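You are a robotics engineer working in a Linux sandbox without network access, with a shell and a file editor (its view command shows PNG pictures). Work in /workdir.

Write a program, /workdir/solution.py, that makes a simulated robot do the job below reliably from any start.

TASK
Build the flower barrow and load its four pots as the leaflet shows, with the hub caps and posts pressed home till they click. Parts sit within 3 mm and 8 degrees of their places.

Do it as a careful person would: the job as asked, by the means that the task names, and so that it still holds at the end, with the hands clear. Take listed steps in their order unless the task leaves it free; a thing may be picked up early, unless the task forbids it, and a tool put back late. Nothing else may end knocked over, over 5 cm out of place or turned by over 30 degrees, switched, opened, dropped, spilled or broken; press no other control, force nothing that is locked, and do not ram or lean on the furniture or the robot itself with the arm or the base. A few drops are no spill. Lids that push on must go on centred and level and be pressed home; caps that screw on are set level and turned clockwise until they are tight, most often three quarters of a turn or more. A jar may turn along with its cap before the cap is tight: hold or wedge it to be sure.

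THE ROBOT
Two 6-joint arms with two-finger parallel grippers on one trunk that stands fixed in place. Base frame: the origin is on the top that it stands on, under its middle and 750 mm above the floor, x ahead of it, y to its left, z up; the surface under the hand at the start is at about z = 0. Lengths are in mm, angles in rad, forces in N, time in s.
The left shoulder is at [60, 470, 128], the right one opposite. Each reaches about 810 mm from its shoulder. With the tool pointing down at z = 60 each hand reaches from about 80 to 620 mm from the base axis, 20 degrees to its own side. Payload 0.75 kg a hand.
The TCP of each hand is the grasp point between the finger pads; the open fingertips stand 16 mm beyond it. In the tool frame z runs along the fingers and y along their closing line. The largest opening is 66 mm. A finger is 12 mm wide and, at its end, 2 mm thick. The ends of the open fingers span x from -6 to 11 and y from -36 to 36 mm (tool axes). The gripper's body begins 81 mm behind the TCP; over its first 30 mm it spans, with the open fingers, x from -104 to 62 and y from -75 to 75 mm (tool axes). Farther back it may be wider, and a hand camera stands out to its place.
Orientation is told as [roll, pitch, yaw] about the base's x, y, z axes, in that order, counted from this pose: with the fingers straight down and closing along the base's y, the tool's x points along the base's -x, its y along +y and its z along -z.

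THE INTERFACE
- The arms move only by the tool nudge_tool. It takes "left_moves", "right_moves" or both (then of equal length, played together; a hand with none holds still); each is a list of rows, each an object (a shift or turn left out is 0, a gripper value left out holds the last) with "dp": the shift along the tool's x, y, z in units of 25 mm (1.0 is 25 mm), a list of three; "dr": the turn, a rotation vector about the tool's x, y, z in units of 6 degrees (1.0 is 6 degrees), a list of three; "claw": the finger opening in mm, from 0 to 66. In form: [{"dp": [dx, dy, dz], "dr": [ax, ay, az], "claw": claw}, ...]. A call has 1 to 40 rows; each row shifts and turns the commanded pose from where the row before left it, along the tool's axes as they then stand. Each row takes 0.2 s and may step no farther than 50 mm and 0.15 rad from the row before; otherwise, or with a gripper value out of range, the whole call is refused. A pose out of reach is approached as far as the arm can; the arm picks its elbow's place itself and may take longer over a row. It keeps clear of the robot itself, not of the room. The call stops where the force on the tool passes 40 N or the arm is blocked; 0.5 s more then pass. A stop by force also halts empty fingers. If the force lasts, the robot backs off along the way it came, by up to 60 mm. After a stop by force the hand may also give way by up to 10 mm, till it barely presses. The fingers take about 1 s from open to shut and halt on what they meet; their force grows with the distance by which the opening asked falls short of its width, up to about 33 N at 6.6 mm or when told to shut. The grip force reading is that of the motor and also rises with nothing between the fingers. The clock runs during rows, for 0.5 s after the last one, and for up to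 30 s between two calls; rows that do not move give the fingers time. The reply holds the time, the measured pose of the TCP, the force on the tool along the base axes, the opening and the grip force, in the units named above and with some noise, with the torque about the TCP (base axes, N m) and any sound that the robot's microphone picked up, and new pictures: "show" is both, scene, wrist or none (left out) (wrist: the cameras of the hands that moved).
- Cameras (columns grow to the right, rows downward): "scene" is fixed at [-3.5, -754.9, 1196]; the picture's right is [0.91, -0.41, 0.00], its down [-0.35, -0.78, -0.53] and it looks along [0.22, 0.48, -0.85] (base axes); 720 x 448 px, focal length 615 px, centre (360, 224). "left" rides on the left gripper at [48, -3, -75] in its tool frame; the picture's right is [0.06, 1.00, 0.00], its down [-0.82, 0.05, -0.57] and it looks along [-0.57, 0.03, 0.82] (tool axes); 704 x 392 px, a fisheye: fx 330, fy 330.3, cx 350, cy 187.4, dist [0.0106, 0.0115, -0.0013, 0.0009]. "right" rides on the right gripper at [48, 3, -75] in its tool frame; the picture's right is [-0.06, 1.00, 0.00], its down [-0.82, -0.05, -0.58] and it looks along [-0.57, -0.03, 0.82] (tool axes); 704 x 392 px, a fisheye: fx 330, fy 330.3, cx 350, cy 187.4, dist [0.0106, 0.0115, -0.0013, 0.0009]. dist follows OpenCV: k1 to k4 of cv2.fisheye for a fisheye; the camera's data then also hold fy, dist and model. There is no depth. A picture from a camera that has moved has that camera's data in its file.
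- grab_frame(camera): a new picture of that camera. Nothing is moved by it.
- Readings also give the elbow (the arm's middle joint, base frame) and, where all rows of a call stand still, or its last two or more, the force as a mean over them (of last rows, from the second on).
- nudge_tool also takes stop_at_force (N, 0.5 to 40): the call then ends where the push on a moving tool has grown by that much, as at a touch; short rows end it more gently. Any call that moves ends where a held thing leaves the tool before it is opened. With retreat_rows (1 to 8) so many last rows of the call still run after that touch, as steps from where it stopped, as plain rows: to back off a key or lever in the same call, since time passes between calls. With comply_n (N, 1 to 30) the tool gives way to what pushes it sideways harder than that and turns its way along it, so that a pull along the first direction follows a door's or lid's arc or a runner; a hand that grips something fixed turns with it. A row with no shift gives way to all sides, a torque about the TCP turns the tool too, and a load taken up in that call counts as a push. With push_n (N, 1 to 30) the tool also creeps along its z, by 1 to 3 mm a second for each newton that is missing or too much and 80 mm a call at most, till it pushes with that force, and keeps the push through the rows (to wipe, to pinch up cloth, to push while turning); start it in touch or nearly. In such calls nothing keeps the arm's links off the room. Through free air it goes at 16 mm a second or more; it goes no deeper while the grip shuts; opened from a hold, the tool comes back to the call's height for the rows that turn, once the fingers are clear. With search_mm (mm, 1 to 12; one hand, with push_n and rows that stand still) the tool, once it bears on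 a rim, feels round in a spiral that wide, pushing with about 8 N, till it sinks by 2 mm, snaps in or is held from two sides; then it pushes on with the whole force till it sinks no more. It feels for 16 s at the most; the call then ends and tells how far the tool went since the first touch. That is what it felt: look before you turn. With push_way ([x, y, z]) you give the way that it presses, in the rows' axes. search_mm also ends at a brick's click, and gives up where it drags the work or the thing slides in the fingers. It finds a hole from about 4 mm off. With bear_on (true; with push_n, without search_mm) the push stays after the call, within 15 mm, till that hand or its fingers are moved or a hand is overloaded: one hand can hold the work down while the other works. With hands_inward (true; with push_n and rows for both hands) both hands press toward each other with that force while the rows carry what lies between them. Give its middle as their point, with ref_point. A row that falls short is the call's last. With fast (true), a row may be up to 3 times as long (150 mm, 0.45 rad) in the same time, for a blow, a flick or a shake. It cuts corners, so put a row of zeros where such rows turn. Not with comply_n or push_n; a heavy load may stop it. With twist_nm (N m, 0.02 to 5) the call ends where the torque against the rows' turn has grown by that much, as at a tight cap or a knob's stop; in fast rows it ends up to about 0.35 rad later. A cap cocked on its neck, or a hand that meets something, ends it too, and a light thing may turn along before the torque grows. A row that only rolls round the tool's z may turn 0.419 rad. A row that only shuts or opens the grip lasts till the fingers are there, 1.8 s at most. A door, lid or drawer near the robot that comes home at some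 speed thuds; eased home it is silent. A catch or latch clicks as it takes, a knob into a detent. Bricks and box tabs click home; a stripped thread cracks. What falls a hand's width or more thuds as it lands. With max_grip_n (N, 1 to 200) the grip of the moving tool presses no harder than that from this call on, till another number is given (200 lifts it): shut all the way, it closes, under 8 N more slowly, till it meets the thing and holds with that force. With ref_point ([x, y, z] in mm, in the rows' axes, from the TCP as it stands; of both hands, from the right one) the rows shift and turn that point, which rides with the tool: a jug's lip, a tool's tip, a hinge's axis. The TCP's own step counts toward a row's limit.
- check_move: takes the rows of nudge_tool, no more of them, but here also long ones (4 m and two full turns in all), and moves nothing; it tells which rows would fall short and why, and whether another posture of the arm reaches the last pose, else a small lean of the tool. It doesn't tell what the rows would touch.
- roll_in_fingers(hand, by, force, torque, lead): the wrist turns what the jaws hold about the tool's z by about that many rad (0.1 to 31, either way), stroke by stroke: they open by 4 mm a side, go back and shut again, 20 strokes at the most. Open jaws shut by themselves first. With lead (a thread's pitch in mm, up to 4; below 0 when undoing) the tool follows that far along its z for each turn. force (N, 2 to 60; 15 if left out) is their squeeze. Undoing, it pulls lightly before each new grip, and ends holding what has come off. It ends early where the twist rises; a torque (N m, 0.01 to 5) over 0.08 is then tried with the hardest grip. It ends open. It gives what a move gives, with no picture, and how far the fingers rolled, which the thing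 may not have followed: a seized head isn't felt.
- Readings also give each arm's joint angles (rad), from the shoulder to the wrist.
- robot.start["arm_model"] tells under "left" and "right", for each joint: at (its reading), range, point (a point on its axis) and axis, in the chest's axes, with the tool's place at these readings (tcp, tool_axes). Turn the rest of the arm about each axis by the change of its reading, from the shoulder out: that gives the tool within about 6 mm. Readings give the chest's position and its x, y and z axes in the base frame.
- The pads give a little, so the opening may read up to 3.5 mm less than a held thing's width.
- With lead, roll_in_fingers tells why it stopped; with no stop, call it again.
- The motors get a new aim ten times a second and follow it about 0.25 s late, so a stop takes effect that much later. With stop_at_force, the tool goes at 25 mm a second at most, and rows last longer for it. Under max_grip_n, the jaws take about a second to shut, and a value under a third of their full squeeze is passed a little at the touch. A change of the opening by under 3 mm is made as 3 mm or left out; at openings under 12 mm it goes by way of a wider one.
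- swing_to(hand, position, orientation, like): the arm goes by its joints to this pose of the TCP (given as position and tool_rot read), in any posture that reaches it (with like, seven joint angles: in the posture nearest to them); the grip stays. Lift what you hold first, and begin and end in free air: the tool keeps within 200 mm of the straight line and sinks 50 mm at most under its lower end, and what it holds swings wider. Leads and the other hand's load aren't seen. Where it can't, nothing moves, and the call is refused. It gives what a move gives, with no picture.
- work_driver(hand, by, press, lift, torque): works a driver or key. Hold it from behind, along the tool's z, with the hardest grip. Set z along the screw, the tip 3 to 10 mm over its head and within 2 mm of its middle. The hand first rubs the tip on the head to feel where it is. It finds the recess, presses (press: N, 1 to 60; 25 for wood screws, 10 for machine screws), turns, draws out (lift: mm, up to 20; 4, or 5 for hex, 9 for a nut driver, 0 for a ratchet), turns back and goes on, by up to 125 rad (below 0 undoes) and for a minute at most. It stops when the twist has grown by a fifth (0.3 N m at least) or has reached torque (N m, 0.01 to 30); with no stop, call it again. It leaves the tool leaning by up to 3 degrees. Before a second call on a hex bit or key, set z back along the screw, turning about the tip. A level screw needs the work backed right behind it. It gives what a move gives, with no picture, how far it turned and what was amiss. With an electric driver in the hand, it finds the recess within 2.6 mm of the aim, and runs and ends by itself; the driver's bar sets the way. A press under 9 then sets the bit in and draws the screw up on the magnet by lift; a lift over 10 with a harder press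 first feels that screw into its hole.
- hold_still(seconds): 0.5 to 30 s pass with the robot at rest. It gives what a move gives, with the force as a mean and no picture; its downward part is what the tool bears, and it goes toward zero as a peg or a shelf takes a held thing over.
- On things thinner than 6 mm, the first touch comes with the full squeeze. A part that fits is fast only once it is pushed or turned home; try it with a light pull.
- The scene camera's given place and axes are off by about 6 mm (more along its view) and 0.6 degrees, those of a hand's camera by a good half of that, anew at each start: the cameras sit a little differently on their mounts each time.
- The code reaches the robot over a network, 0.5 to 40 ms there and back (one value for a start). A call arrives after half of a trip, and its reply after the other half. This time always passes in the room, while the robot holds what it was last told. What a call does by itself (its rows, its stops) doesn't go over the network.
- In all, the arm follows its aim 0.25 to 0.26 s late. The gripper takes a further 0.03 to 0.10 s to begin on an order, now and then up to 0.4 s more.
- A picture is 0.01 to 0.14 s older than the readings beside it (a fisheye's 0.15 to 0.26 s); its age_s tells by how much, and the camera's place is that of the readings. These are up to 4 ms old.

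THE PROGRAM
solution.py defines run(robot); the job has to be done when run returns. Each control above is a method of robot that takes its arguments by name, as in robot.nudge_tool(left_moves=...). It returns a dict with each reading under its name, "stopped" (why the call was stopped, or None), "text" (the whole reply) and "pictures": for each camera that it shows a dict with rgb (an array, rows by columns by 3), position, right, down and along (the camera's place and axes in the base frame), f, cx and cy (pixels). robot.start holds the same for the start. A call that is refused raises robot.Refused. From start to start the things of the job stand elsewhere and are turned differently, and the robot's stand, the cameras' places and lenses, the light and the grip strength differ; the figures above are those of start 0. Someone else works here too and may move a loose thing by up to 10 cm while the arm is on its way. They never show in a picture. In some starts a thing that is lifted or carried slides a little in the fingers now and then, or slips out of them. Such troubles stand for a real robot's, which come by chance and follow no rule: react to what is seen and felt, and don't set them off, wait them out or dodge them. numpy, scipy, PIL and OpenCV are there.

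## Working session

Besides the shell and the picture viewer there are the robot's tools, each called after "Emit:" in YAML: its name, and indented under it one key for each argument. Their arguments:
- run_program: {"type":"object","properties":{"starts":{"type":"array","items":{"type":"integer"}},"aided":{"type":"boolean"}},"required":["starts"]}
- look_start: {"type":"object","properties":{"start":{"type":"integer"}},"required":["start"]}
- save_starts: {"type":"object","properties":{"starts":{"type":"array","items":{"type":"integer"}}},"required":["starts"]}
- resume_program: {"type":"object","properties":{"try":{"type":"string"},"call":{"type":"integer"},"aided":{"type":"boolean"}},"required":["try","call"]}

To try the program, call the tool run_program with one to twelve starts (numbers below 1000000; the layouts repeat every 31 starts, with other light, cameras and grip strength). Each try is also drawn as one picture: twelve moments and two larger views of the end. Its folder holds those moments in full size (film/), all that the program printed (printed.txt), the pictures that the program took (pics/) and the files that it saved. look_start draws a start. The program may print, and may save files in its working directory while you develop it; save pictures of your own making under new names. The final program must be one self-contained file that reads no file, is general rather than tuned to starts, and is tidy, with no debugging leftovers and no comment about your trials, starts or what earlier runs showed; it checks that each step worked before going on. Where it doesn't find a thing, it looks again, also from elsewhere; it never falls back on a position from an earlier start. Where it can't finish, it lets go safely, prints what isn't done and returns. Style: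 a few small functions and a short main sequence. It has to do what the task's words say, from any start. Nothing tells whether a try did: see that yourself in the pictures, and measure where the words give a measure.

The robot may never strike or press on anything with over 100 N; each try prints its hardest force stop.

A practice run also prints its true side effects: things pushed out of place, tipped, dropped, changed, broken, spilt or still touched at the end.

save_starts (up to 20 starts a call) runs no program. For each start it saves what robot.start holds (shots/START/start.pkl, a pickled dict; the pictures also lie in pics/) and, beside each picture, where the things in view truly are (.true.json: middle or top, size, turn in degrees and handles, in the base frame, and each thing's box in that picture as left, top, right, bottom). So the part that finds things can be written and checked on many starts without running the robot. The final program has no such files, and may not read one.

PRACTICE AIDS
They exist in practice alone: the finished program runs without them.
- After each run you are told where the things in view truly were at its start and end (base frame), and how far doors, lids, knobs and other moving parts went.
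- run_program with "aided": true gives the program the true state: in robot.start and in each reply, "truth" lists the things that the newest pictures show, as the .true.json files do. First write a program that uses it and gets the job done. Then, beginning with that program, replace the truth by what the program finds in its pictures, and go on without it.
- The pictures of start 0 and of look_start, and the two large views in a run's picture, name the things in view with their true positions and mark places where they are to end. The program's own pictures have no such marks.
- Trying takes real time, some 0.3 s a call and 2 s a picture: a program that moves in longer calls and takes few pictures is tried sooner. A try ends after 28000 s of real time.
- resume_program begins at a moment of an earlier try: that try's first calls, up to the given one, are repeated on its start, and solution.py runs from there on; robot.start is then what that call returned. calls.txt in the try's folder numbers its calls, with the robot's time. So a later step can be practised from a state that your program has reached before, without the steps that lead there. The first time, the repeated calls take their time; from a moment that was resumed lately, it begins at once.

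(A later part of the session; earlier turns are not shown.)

View /workdir/v/m6.png

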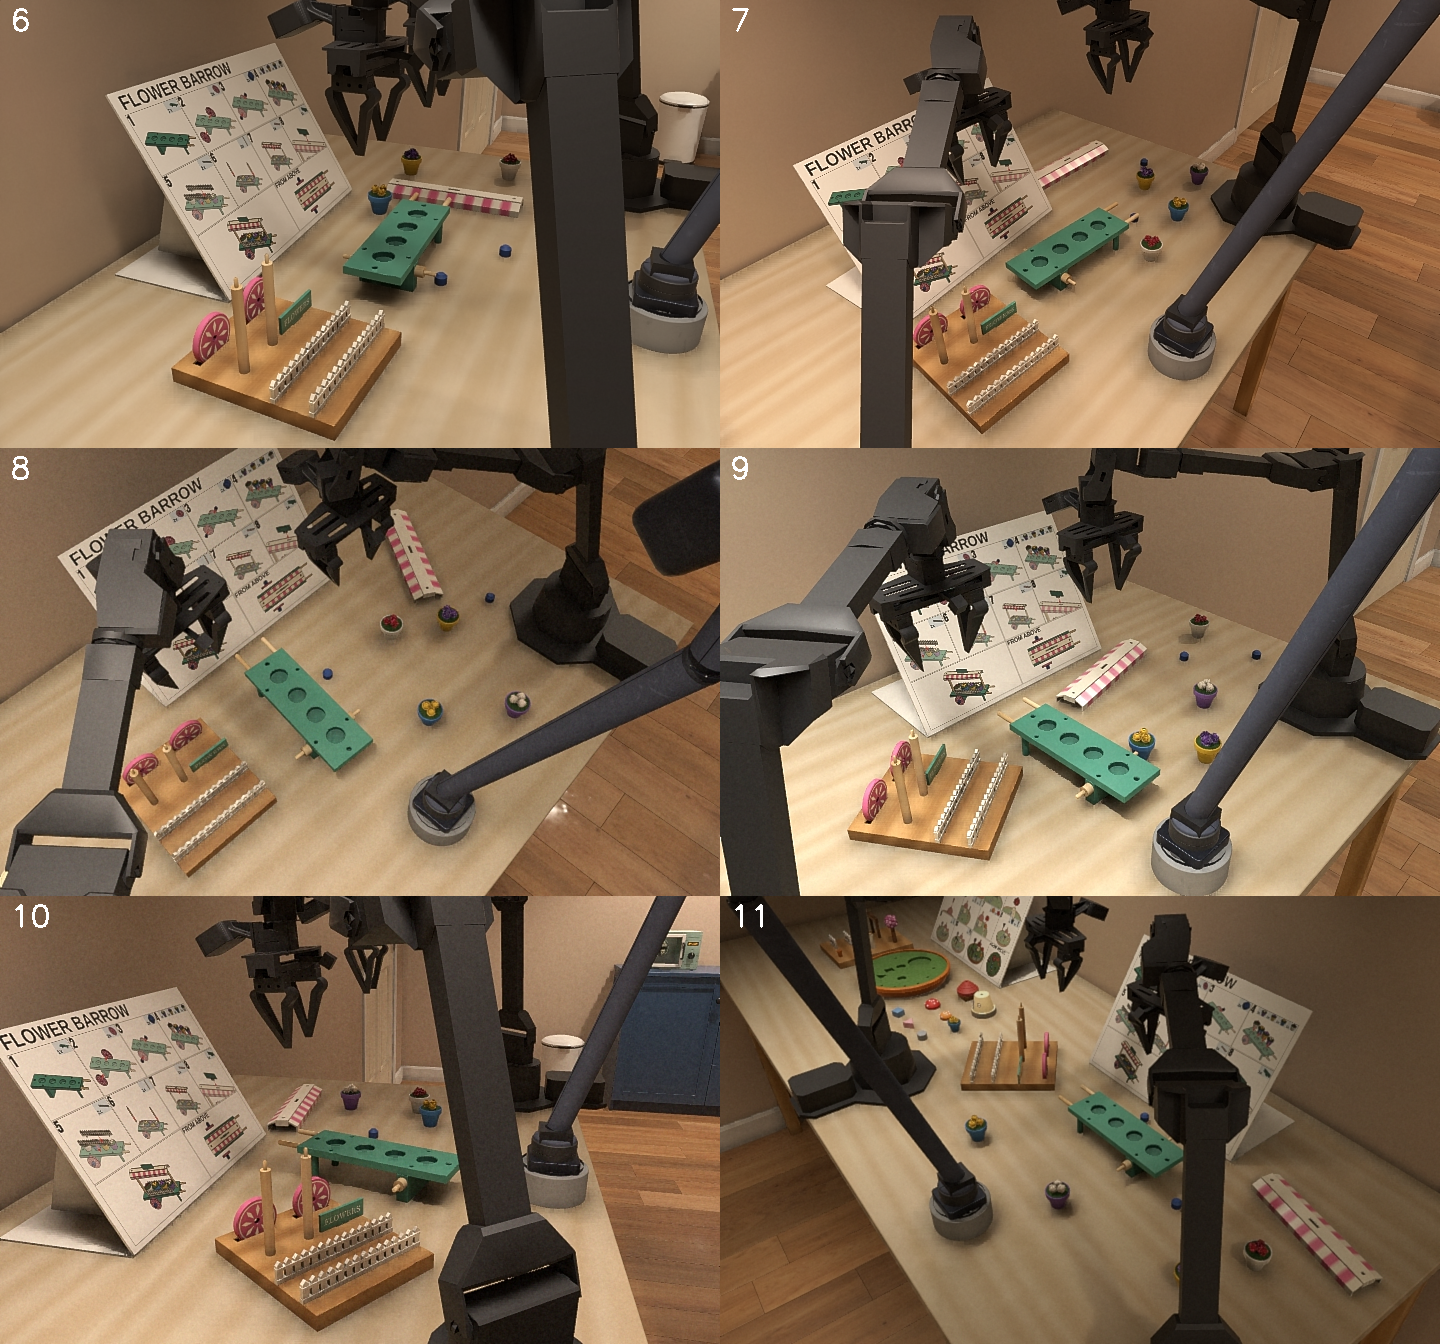

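View /workdir/v/m12.png

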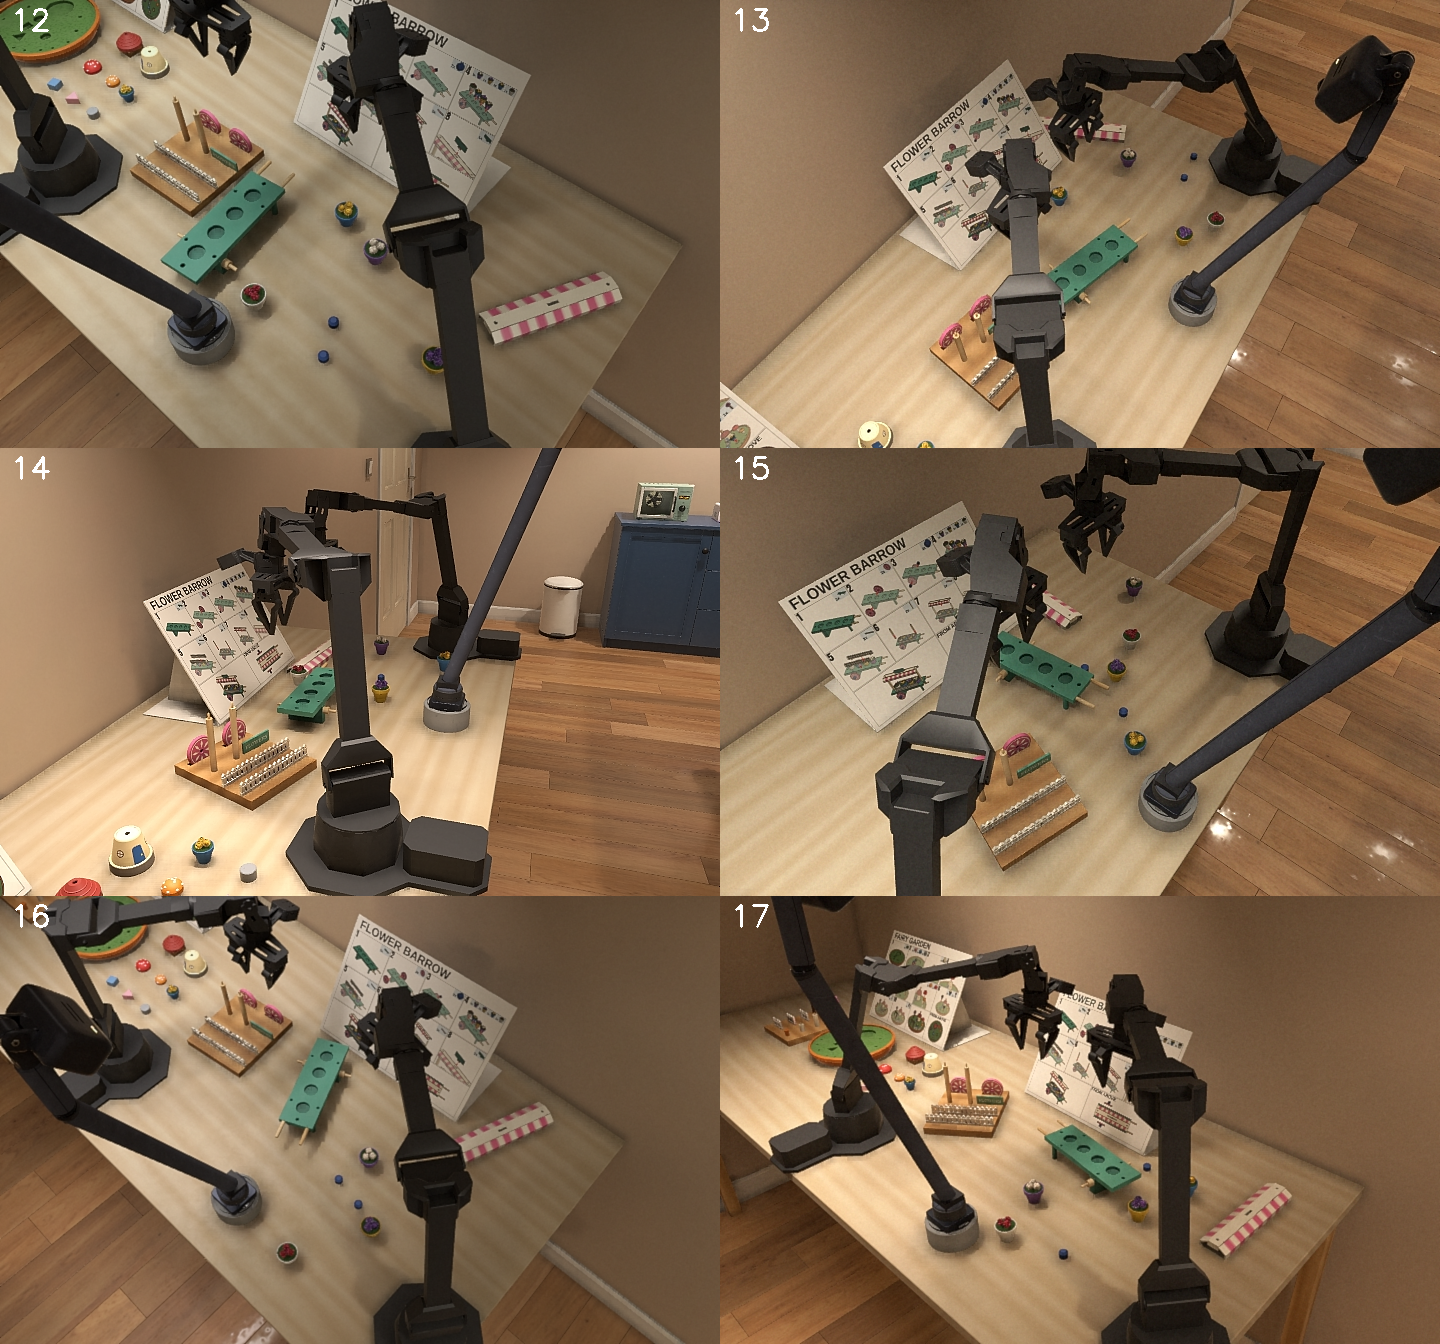

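View /workdir/v/m18.png

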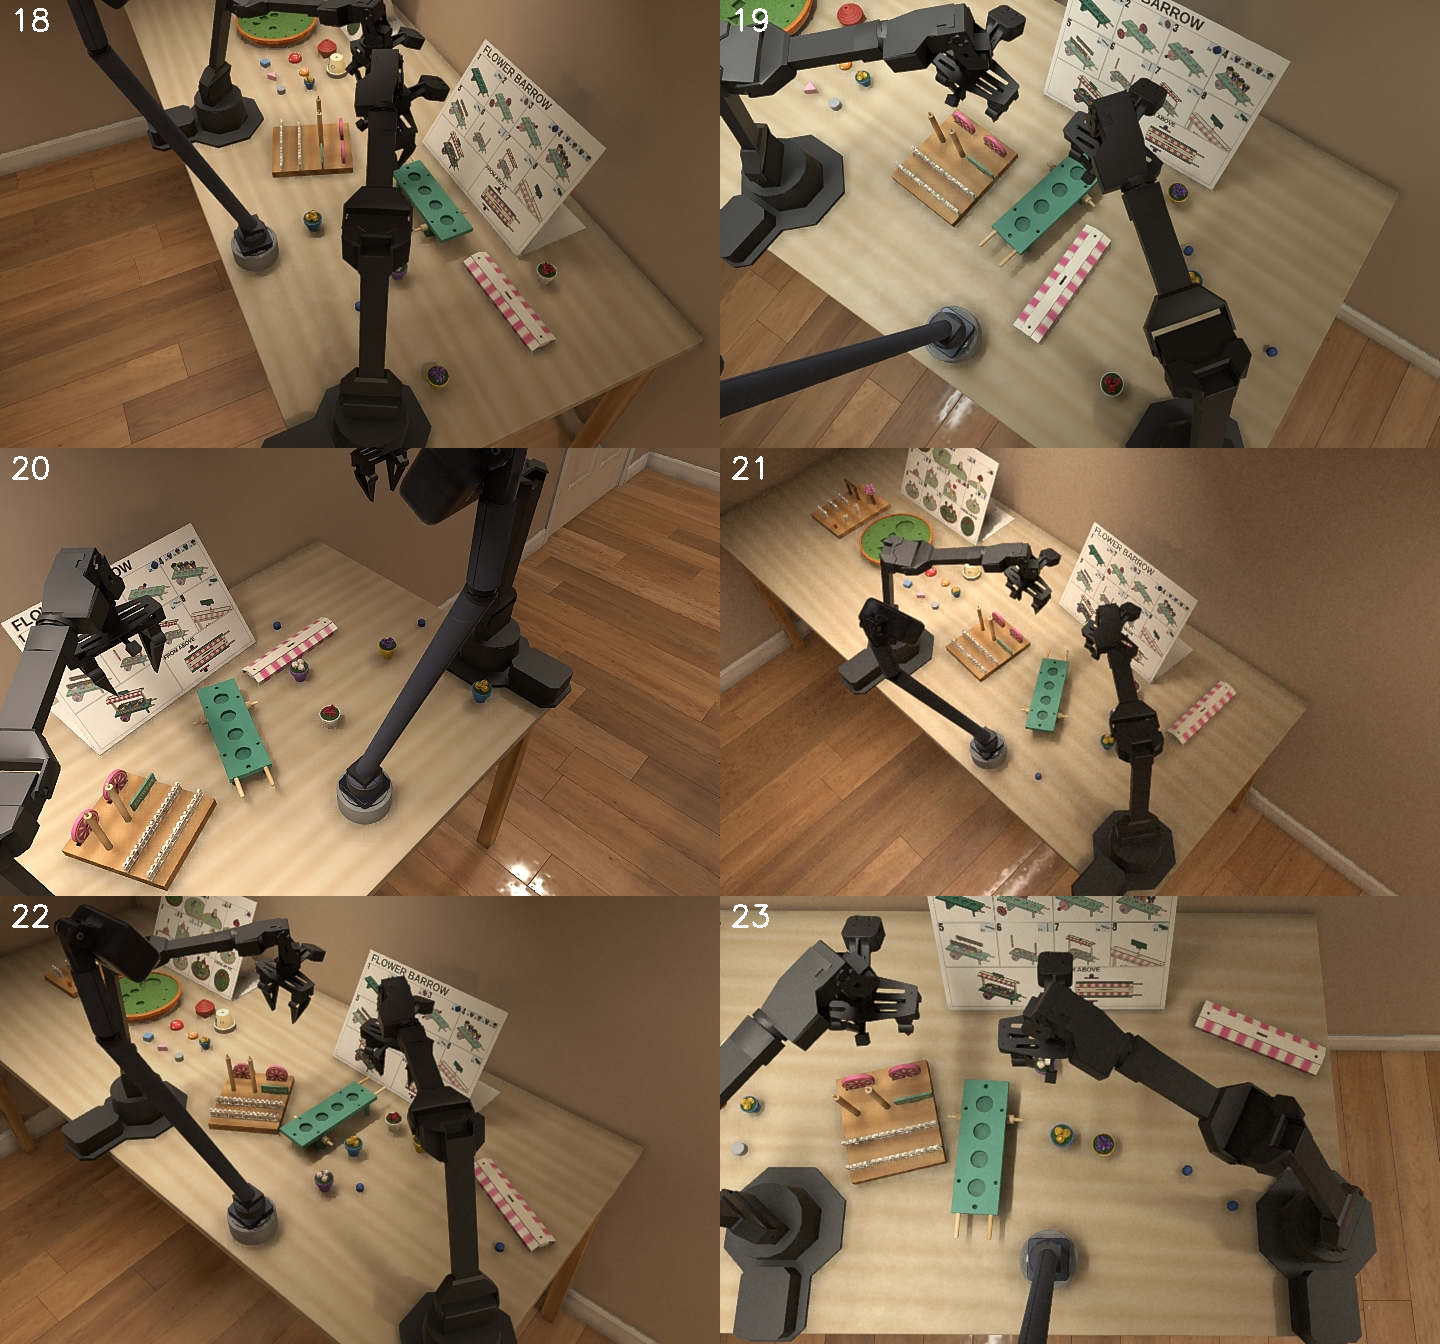

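View /workdir/v/m24.png

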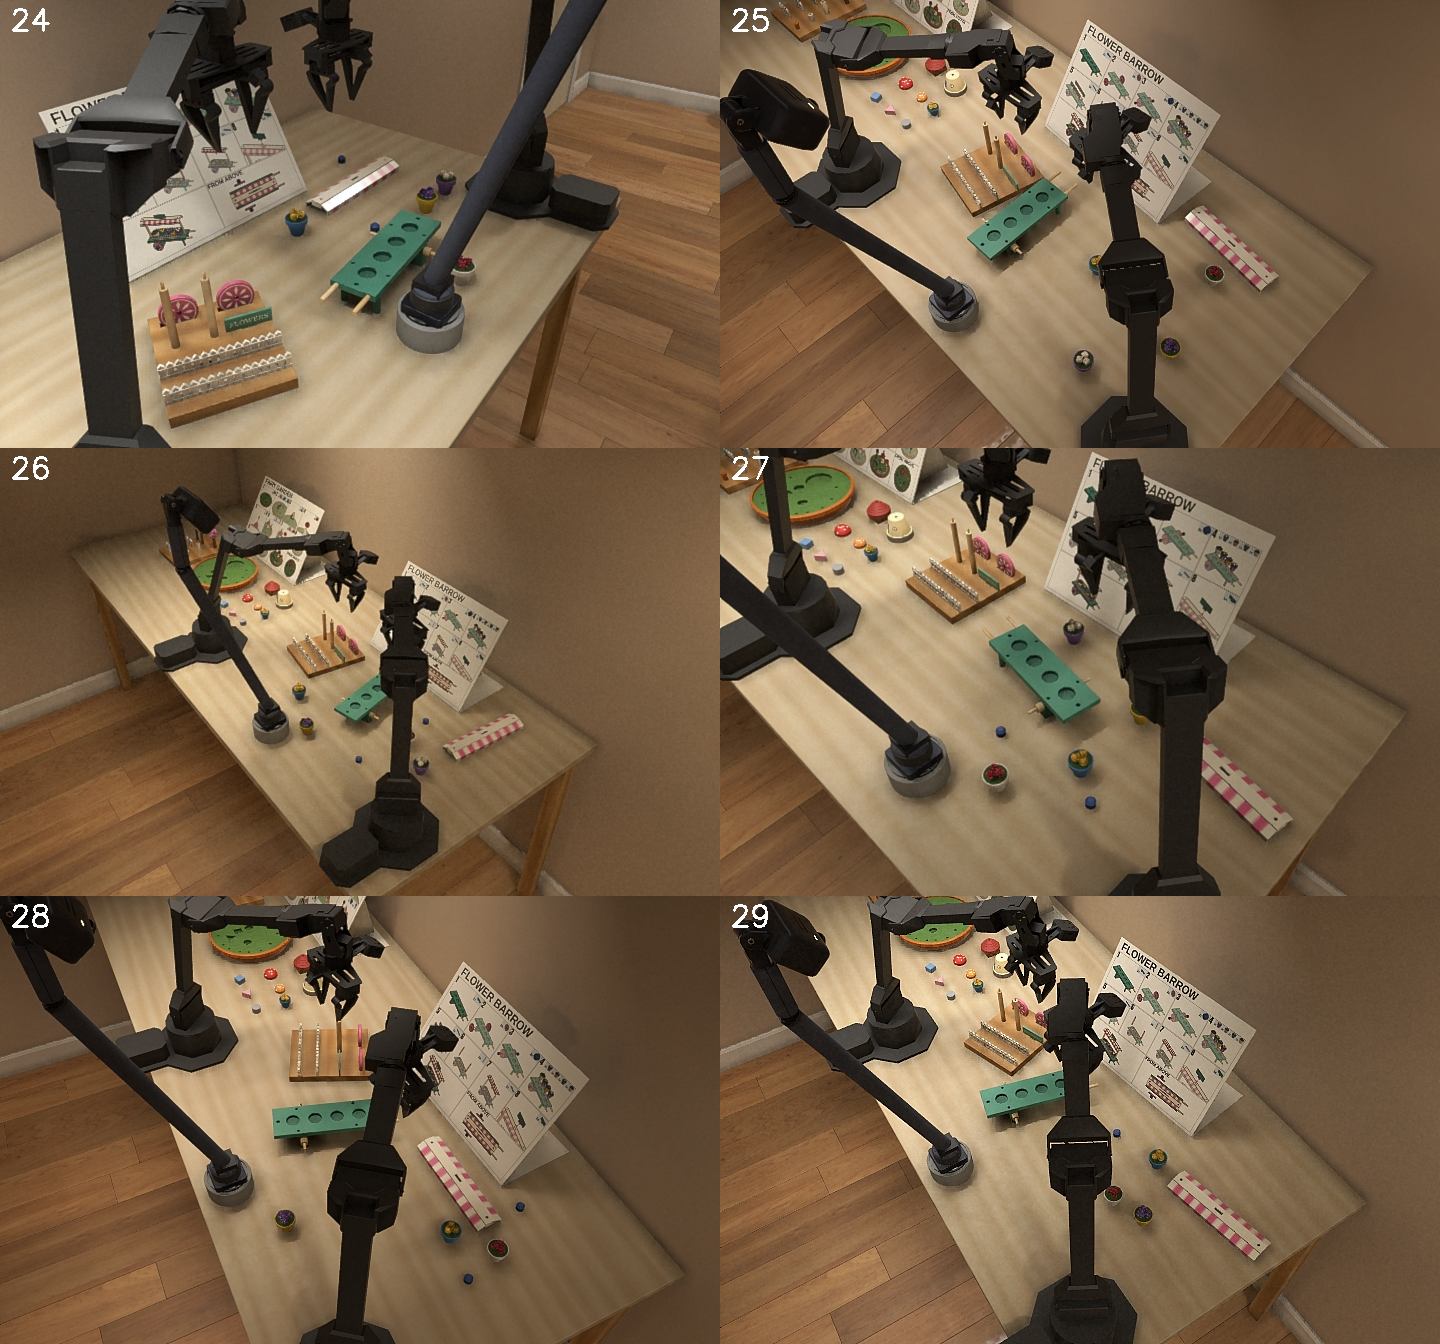

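```bash
cd /workdir; cat > solution.py <<'E'
import numpy as np, cv2, pickle, time
from scipy.spatial.transform import Rotation as Rot
R0=np.diag([-1.,1,-1])
def rot(r): return Rot.from_euler('xyz',r).as_matrix()@R0
class Arm:
    def __init__(s,robot,h):
        s.r=robot;s.h=h;s.upd(robot.start);s.cp=s.p.copy();s.cR=s.R.copy()
    def upd(s,o):
        s.o=o;s.p=np.array(o[s.h+'_position']);s.R=rot(o[s.h+'_tool_rot'])
    def go(s,p,R,claw=None,step=25,**k):
        p=np.array(p,float)
        rv=Rot.from_matrix(s.cR.T@R).as_rotvec()
        n=int(max(1,np.ceil(np.linalg.norm(p-s.cp)/step),np.ceil(np.linalg.norm(rv)/0.12)))
        rows=[];Rc=s.cR.copy();d=(p-s.cp)/n
        for i in range(n):
            row={'dp':list(Rc.T@d/25),'dr':list(np.degrees(rv/n)/6)}
            if claw is not None: row['claw']=claw
            rows.append(row);Rc=Rc@Rot.from_rotvec(rv/n).as_matrix()
        o=s.r.nudge_tool(**{s.h+'_moves':rows},**k)
        s.cp=p;s.cR=R;s.upd(o)
        print(s.h,'cmd',p.round(1),'err',(s.p-p).round(1),np.degrees(Rot.from_matrix(s.R@R.T).as_rotvec()).round(2),o['stopped'],o[s.h+'_force'],o['t'])
        return o
def run(robot):
    L=Arm(robot,'left');Rr=Arm(robot,'right')
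    lf=[t for t in robot.start['truth'] if 'leaflet' in t['name']][0]
    c=np.array(lf['centre'])
    print(robot.start['truth'])
    o=Rr.go([280,-330,280],rot([0,0,0]))
    print(o['text'])
    for i in range(3): Rr.go(Rr.cp,Rr.cR)
    o=robot.nudge_tool(left_moves=[{}],show='both'); print(o['text']); print(o.keys())
    n=np.array([-0.89,0,0.45]);up=np.array([0.45,0,0.89])
    c0=np.array([c[0]-96+67,c[1],133])
    R=rot([0,-np.radians(40),0])
    for v,u in [(70,150),(70,50),(70,-50),(70,-150),(-20,-150),(-20,-50),(-20,50),(-20,150),(-90,100),(-90,-100)]:
        p=c0+up*v+np.array([0,u,0])+n*55
        L.go(p+n*20,R)
        L.go(p,R)
        L.go(p,R,show='wrist')
    L.go([300,200,280],rot([0,0,0]),show='both')
    o=robot.check_move(left_moves=[{'dp':[0,-30,0]}]);print(o)
    t=time.time();o=robot.grab_frame(camera='left');print(o.keys(),o['text'],time.time()-t)
    import sys,os;print(sys.version,os.getcwd(),os.cpu_count())
E
```

```text
(no output)
```

Emit:
run_program:
  starts: [12]
  aided: true

```text
start 12: the program ran to its end; ended at 39 s after 38 calls; force stops 0; side effects: none; picture: runs/004_start12/film.png
truly, at the start (base frame, mm): barrow body middle [182.0, 114.0, 27.0], turned 6.0 degrees; pink wheel middle [321.0, 337.0, 37.0], turned -87.0 degrees; picket rail middle [170.0, 289.0, 28.0], turned -87.0 degrees; pink wheel middle [325.0, 251.0, 37.0], turned -87.0 degrees; picket rail middle [215.0, 291.0, 28.0], turned -87.0 degrees; white flower pot middle [97.0, -21.0, 25.0], turned -113.0 degrees; blue flower pot middle [330.0, -24.0, 25.0], turned 64.0 degrees; yellow flower pot middle [200.0, -318.0, 25.0], turned -111.0 degrees; purple flower pot middle [300.0, -118.0, 25.0], turned 16.0 degrees; striped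 awning middle [414.0, -408.0, 12.0], turned -30.0 degrees; shop sign middle [273.0, 242.0, 28.0], turned -87.0 degrees; hub cap middle [155.0, -147.0, 8.0], turned 112.0 degrees; awning post middle [268.0, 349.0, 74.0], turned -87.0 degrees; hub cap middle [99.0, -174.0, 8.0], turned 53.0 degrees; awning post middle [270.0, 294.0, 74.0], turned -87.0 degrees; flower barrow leaflet middle [551.0, 22.0, 133.0], turned -90.0 degrees
truly, at the end (base frame, mm): barrow body middle [182.0, 114.0, 27.0], turned 6.0 degrees; pink wheel middle [321.0, 337.0, 37.0], turned -87.0 degrees; picket rail middle [170.0, 289.0, 28.0], turned -87.0 degrees; pink wheel middle [325.0, 251.0, 37.0], turned -87.0 degrees; picket rail middle [215.0, 291.0, 28.0], turned -87.0 degrees; white flower pot middle [97.0, -21.0, 25.0], turned -113.0 degrees; blue flower pot middle [330.0, -24.0, 25.0], turned 64.0 degrees; yellow flower pot middle [200.0, -318.0, 25.0], turned -111.0 degrees; purple flower pot middle [300.0, -118.0, 25.0], turned 16.0 degrees; striped awning middle [414.0, -408.0, 12.0], turned -30.0 degrees; shop sign middle [273.0, 242.0, 28.0], turned -87.0 degrees; hub cap middle [155.0, -147.0, 8.0], turned 112.0 degrees; awning post middle [268.0, 349.0, 74.0], turned -87.0 degrees; hub cap middle [99.0, -174.0, 8.0], turned 53.0 degrees; awning post middle [270.0, 294.0, 74.0], turned -87.0 degrees; drilled block middle [245.0, 293.0, 10.0], turned -87.0 degrees
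oulder); short by 444.0 mm and 0.0 rad; no clear posture reaches the last pose from here)', 'truth': [{'name': 'barrow body', 'centre': [182.0, 114.0, 27.0], 'size': [282.0, 80.0, 54.0], 'yaw': 6.0, 'tilt': 0, 'foot_top_z': [0.0, 54.0]}, {'name': 'pink wheel', 'centre': [321.0, 337.0, 37.0], 'size': [58.0, 58.0, 8.0], 'yaw': -87.0, 'tilt': 90, 'foot_top_z': [5.0, 69.0]}, {'name': 'picket rail', 'centre': [170.0, 289.0, 28.0], 'size': [170.0, 6.0, 32.0], 'yaw': -87.0, 'tilt': 0, 'foot_top_z': [12.0, 45.0]}, {'name': 'pink wheel', 'centre': [325.0, 251.0, 37.0], 'size': [58.0, 58.0, 8.0], 'yaw': -87.0, 'tilt': 90, 'foot_top_z': [5.0, 69.0]}, {'name': 'picket rail', 'centre': [215.0, 291.0, 28.0], 'size': [170.0, 6.0, 32.0], 'yaw': -87.0, 'tilt': 0, 'foot_top_z': [12.0, 45.0]}, {'name': 'white flower pot', 'centre': [97.0, -21.0, 25.0], 'size': [43.0, 43.0, 50.0], 'yaw': -113.0, 'tilt': 0, 'foot_top_z': [0.0, 50.0]}, {'name': 'blue flower pot', 'centre': [330.0, -24.0, 25.0], 'size': [43.0, 43.0, 50.0], 'yaw': 64.0, 'tilt': 0, 'foot_top_z': [0.0, 50.0]}, {'name': 'yellow flower pot', 'centre': [200.0, -318.0, 25.0], 'size': [43.0, 43.0, 50.0], 'yaw': -111.0, 'tilt': 0, 'foot_top_z': [0.0, 50.0]}, {'name': 'purple flower pot', 'centre': [300.0, -118.0, 25.0], 'size': [43.0, 43.0, 50.0], 'yaw': 16.0, 'tilt': 0, 'foot_top_z': [0.0, 50.0]}, {'name': 'striped awning', 'centre': [414.0, -408.0, 12.0], 'size': [244.0, 59.0, 23.0], 'yaw': -30.0, 'tilt': 0, 'foot_top_z': [0.0, 23.0]}, {'name': 'shop sign', 'centre': [273.0, 242.0, 28.0], 'size': [70.0, 4.0, 33.0], 'yaw': -87.0, 'tilt': 0, 'foot_top_z': [11.0, 44.0]}, {'name': 'hub cap', 'centre': [155.0, -147.0, 8.0], 'size': [18.0, 18.0, 16.0], 'yaw': 112.0, 'tilt': 0, 'foot_top_z': [0.0, 16.0]}, {'name': 'awning post', 'centre': [268.0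, 349.0, 74.0], 'size': [12.0, 12.0, 124.0], 'yaw': -87.0, 'tilt': 0, 'foot_top_z': [12.0, 136.0]}, {'name': 'hub cap', 'centre': [99.0, -174.0, 8.0], 'size': [18.0, 18.0, 16.0], 'yaw': 53.0, 'tilt': 0, 'foot_top_z': [0.0, 16.0]}, {'name': 'awning post', 'centre': [270.0, 294.0, 74.0], 'size': [12.0, 12.0, 124.0], 'yaw': -87.0, 'tilt': 0, 'foot_top_z': [12.0, 136.0]}, {'name': 'drilled block', 'centre': [245.0, 293.0, 10.0], 'size': [170.0, 200.0, 20.0], 'yaw': -87.0, 'tilt': 0, 'foot_top_z': [0.0, 20.0]}], 'pictures': {}}
dict_keys(['stopped', 'text', 'taken', 'truth', 'pictures']) taken 0.8515613079071045
3.13.15 (main, Aug  5 2026, 12:25:43) [GCC 15.3.0] /workdir/runs/004_start12 2
```

```bash
cd /workdir/runs/004_start12; ls . pics; cut -c1-400 printed.txt | head -120; head -5 calls.txt | cut -c1-300
```

```text
.:
calls.txt
film
film.png
pics
printed.txt
solution.py

pics:
000_left.json
000_left.png
000_right.json
000_right.png
000_scene.json
000_scene.png
006_left.json
006_left.png
006_scene.json
006_scene.png
009_left.json
009_left.png
013_left.json
013_left.png
016_left.json
016_left.png
020_left.json
020_left.png
023_left.json
023_left.png
027_left.json
027_left.png
030_left.json
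030_left.png
034_left.json
034_left.png
037_left.json
037_left.png
041_left.json
041_left.png
042_left.json
042_left.png
042_scene.json
042_scene.png
044_left.json
044_left.png
[{'name': 'barrow body', 'centre': [182.0, 114.0, 27.0], 'size': [282.0, 80.0, 54.0], 'yaw': 6.0, 'tilt': 0, 'foot_top_z': [0.0, 54.0]}, {'name': 'pink wheel', 'centre': [321.0, 337.0, 37.0], 'size': [58.0, 58.0, 8.0], 'yaw': -87.0, 'tilt': 90, 'foot_top_z': [5.0, 69.0]}, {'name': 'picket rail', 'centre': [170.0, 289.0, 28.0], 'size': [170.0, 6.0, 32.0], 'yaw': -87.0, 'tilt': 0, 'foot_top_z': [12.
right cmd [ 280. -330.  280.] err [ 1.7  2.  -0.2] [0.57 0.   0.23] None [1.8, 2.4, 1.0] 3.0
t: 3.0
left_position: [285.0, 210.6, 295.5]
left_tool_rot: [0.007, 0.006, -0.002]
left_force: [-1.0, 1.1, -0.5]
left_moment: [0.01, 0.0, -0.01]
left_grip_width: 66.0
left_finger_force: 0.0
left_joint angles: [0.855, -0.023, 0.0, 1.372, 0.0, 1.803, 0.853]
left_elbow: [95.0, 430.1, 429.0]
right_position: [281.7, -328.0, 279.8]
right_tool_rot: [0.01, 0.0, 0.004]
right_force: [1.8, 2.4, 1.0]
right_moment: [0.05, -0.09, -0.01]
right_grip_width: 66.0
right_finger_force: 0.1
right_joint angles: [0.562, -0.307, 0.0, 1.719, 0.01, 1.724, 0.56]
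right_elbow: [31.1, -487.9, 431.8]
right joints allow a turn about the tool's z of: [2.443, -3.491]
chest position: [0.0, -0.0, 128.0]
chest axes: [[1.0, 0.0, 0.0], [0.0, 1.0, 0.0], [0.0, 0.0, 1.0]]
right cmd [ 280. -330.  280.] err [ 1.6  1.3 -0.2] [0.57 0.12 0.11] None [2.8, 2.7, 2.1] 3.7
right cmd [ 280. -330.  280.] err [ 1.4  1.2 -0.3] [0.57 0.12 0.11] None [2.8, 1.4, 1.5] 4.4
right cmd [ 280. -330.  280.] err [ 1.3  1.1 -0.4] [0.57 0.12 0.11] None [2.2, 1.3, 1.6] 5.1
t: 5.8
left_position: [285.0, 210.6, 295.6]
left_tool_rot: [0.007, 0.006, -0.002]
left_force: [-0.1, -0.1, 0.1]
left_mean force: [-0.28, 0.48, -0.16]
left_moment: [0.0, -0.05, 0.0]
left_grip_width: 66.0
left_finger_force: 0.1
left_joint angles: [0.855, -0.023, 0.0, 1.372, 0.0, 1.803, 0.853]
left_elbow: [95.0, 430.1, 429.0]
right_position: [281.2, -329.0, 279.5]
right_tool_rot: [0.01, 0.002, 0.002]
right_force: [2.0, 1.6, 1.3]
right_mean force: [2.3, 1.75, 0.97]
right_moment: [0.05, -0.08, 0.02]
right_grip_width: 66.0
right_finger_force: 0.2
right_joint angles: [0.56, -0.309, 0.0, 1.723, 0.01, 1.726, 0.559]
right_elbow: [31.1, -487.9, 431.8]
left joints allow a turn about the tool's z of: [3.84, -2.094]
chest position: [0.0, -0.0, 128.0]
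chest axes: [[1.0, 0.0, 0.0], [0.0, 1.0, 0.0], [0.0, 0.0, 1.0]]
dict_keys(['stopped', 'text', 't', 'left_position', 'left_tool_rot', 'left_force', 'left_mean force', 'left_moment', 'left_grip_width', 'left_finger_force', 'left_joint angles', 'left_elbow', 'right_position', 'right_tool_rot', 'right_force', 'right_mean force', 'right_moment', 'right_grip_width', 'right_finger_force', 'right_joint angles', 'right_elbow', "left joints allow a turn about the tool's
left cmd [486.8 172.  229. ] err [-2.6 -1.1  5.8] [-0.53  0.06 -0.33] None [0.0, -1.1, 2.0] 8.2
left cmd [504.6 172.  220. ] err [-3.4  1.8  0.8] [0.   0.29 0.  ] None [-3.2, 3.1, -0.3] 8.9
left cmd [504.6 172.  220. ] err [-2.6  2.2  0.8] [-0.09  0.29 -0.07] None [-3.3, 3.4, -0.9] 9.6
left cmd [486.8  72.  229. ] err [-0.9  1.2  0.6] [-0.09  0.29 -0.36] None [-3.0, 3.7, -2.5] 11.1
left cmd [504.6  72.  220. ] err [-3.2  1.1  0.4] [ 0.13  0.29 -0.06] None [-2.6, 4.0, -1.9] 11.8
left cmd [504.6  72.  220. ] err [-2.8  0.7  0.4] [ 0.13  0.29 -0.06] None [-2.7, 3.8, -1.7] 12.5
left cmd [486.8 -28.  229. ] err [ 7.4 39.6  1.3] [-0.7  -0.28 -0.19] None [0.4, 0.2, 0.6] 13.9
left cmd [504.6 -28.  220. ] err [-9.6 38.5  3.9] [ 0.    0.01 -0.4 ] None [-1.8, 2.6, -0.5] 14.6
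left cmd [504.6 -28.  220. ] err [-9.4 38.4  3.9] [-0.09  0.01 -0.36] None [-1.7, 2.1, -0.1] 15.3
left cmd [ 486.8 -128.   229. ] err [  8.2 138.4  -5.9] [ 0.09  0.12 -0.33] None [0.8, -0.9, 0.2] 16.0
left cmd [ 504.6 -128.   220. ] err [ -7.9 137.7   0.8] [ 0.    0.01 -0.29] None [-0.9, 1.7, -0.9] 16.7
left cmd [ 504.6 -128.   220. ] err [ -7.8 137.7   0.8] [-0.09  0.01 -0.36] None [-2.1, 2.9, -0.7] 17.4
left cmd [ 446.2 -128.   149. ] err [ -6.1 139.7 -19. ] [1.74 1.13 0.04] None [2.3, -5.7, 0.2] 18.8
left cmd [ 464. -128.  140.] err [ -9.8 140.8   0.2] [0.22 0.12 0.01] None [-2.7, 3.5, -0.4] 19.5
left cmd [ 464. -128.  140.] err [ -9.4 140.4  -0. ] [0.22 0.12 0.01] None [-2.8, 4.4, -0.2] 20.2
left cmd [446.2 -28.  149. ] err [ -7.9 137.6 -12.8] [ 1.16  0.97 -0.26] None [2.7, -3.0, 0.0] 21.8
left cmd [464. -28. 140.] err [-10.4 142.4   0.6] [0.09 0.18 0.07] None [-1.9, 3.6, -0.6] 22.5
left cmd [464. -28. 140.] err [ -9.6 142.2   0.8] [ 0.09  0.12 -0.04] None [-1.7, 2.8, -0.2] 23.2
left cmd [446.2  72.  149. ] err [ -7.2 137.2  -9.8] [0.44 0.98 0.08] None [2.3, -3.5, 0.5] 24.7
left cmd [464.  72. 140.] err [-11.7 141.9  -0.2] [-0.22  0.29  0.1 ] None [-1.9, 2.3, 0.7] 25.4
left cmd [464.  72. 140.] err [-10.7 141.9  -0.4] [-0.31  0.29  0.03] None [-3.2, 1.8, -0.1] 26.1
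left cmd [446.2 172.  149. ] err [ -6.9 137.8  -6.3] [ 0.13  0.81 -0.06] None [2.0, -1.0, -0.3] 27.7
left cmd [464. 172. 140.] err [-1.190e+01  1.403e+02  1.000e-01] [-0.48  0.29 -0.  ] None [-1.8, 0.6, -1.4] 28.4
left cmd [464. 172. 140.] err [-11.4 140.3  -0.3] [-0.57  0.29  0.04] None [-2.5, 0.8, 0.1] 29.1
left cmd [414.8 122.   86.6] err [ -4.9 138.5   6. ] [-1.   -0.4  -0.05] None [1.3, -0.2, 2.3] 30.4
left cmd [432.6 122.   77.6] err [-10.6 140.5   0.8] [-0.18  0.06 -0.15] None [-2.3, 1.7, 1.4] 31.1
left cmd [432.6 122.   77.6] err [ -9.9 140.6   0.3] [-0.18  0.06 -0.2 ] None [-2.0, 1.5, 1.8] 31.8
left cmd [414.8 -78.   86.6] err [ -8.4 142.8   1.4] [-0.13 -0.11 -0.11] None [-1.5, 2.6, 0.1] 34.2
left cmd [432.6 -78.   77.6] err [-10.9 141.8   0.6] [ 0.13  0.01 -0.12] None [-2.0, 3.2, -0.2] 34.9
left cmd [432.6 -78.   77.6] err [-10.6 141.2   0.4] [ 0.13  0.01 -0.12] None [-1.3, 2.9, 0.1] 35.6
left cmd [300. 200. 280.] err [ -6.3 139.3  -7.6] [ 0.    0.8  -0.29] None [-0.3, -0.7, -0.5] 39.1
{'stopped': None, 'text': 'left hand would fall short: row 1 (row 1: joint 5 at its end (1 is at the shoulder); short by 444.0 mm and 0.0 rad; no clear posture reaches the last pose from here)', 'left hand would fall short': 'row 1 (row 1: joint 5 at its end (1 is at the shoulder); short by 444.0 mm and 0.0 rad; no clear posture reaches the last pose from here)', 'truth': [{'name': 'barrow body', 
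dict_keys(['stopped', 'text', 'taken', 'truth', 'pictures']) taken 0.8515613079071045
3.13.15 (main, Aug  5 2026, 12:25:43) [GCC 15.3.0] /workdir/runs/004_start12 2
1 3.0 s nudge_tool
2 3.7 s nudge_tool
3 4.4 s nudge_tool
4 5.1 s nudge_tool
5 5.8 s nudge_tool
```

View /workdir/runs/004_start12/film.png

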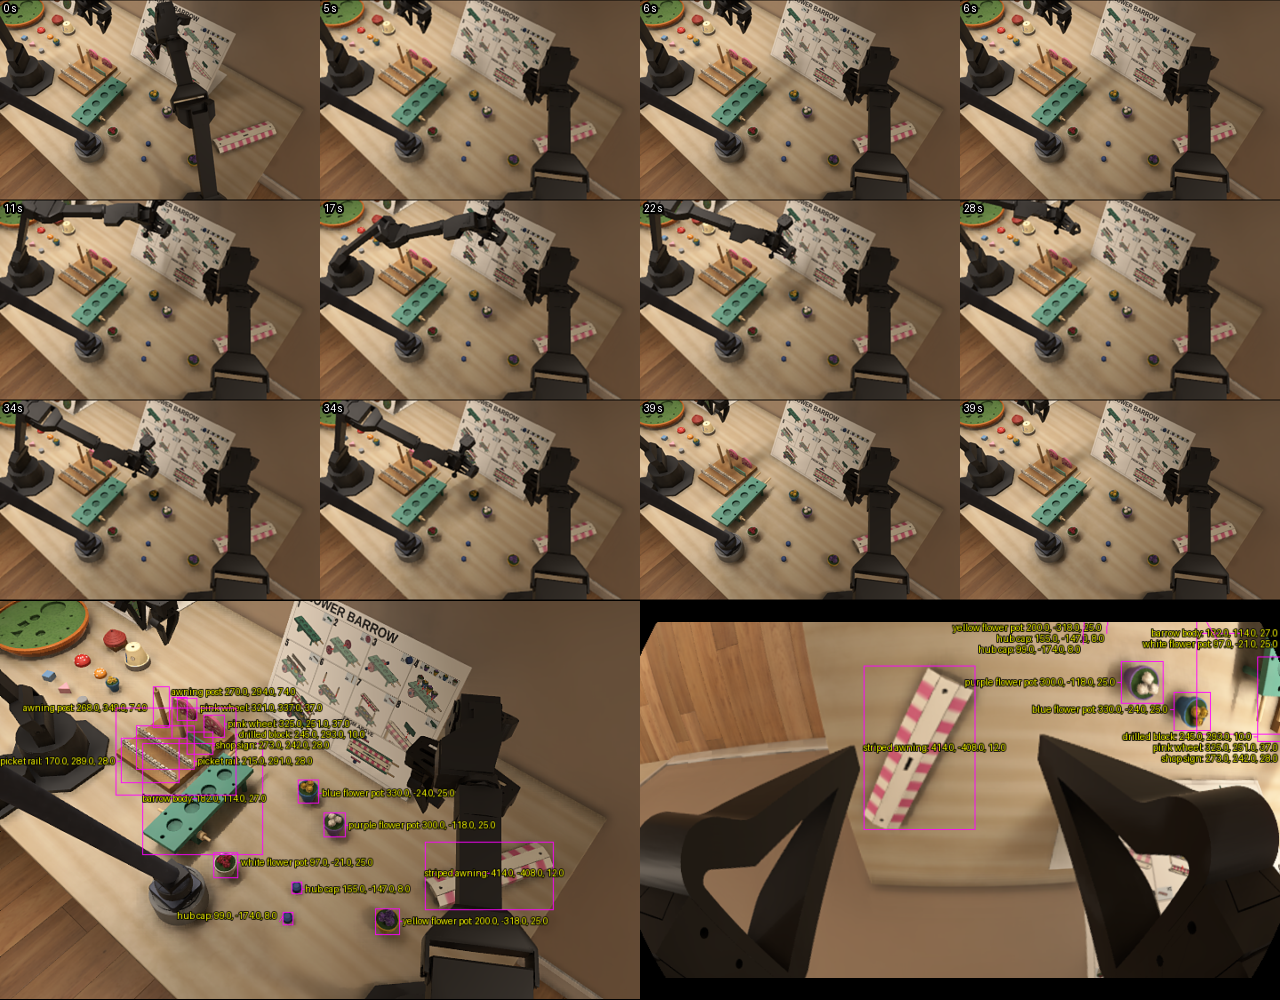

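```bash
cd /workdir; cat > mm.py <<'E'
import sys,cv2,numpy as np
# mm.py out cols scale rot files...
out,cols,sc,rot=sys.argv[1],int(sys.argv[2]),float(sys.argv[3]),int(sys.argv[4])
ims=[]
for f in sys.argv[5:]:
    im=cv2.imread(f)
    if rot: im=im[::-1,::-1].copy()
    im=cv2.resize(im,None,fx=sc,fy=sc,interpolation=cv2.INTER_CUBIC if sc>1 else cv2.INTER_AREA)
    cv2.putText(im,f.split('/')[-1][:-4],(5,im.shape[0]-8),0,0.5,(0,255,255),1)
    ims.append(im)
h=max(i.shape[0] for i in ims);w=max(i.shape[1] for i in ims)
ims=[cv2.copyMakeBorder(i,0,h-i.shape[0],0,w-i.shape[1],0) for i in ims]
while len(ims)%cols: ims.append(ims[0]*0)
cv2.imwrite(out,np.vstack([np.hstack(ims[i:i+cols]) for i in range(0,len(ims),cols)]))
E
P=runs/004_start12/pics; python3 mm.py v/a.png 2 1 1 $P/009_left.png $P/013_left.png $P/016_left.png $P/023_left.png $P/027_left.png $P/041_left.png
```

```text
(no output)
```

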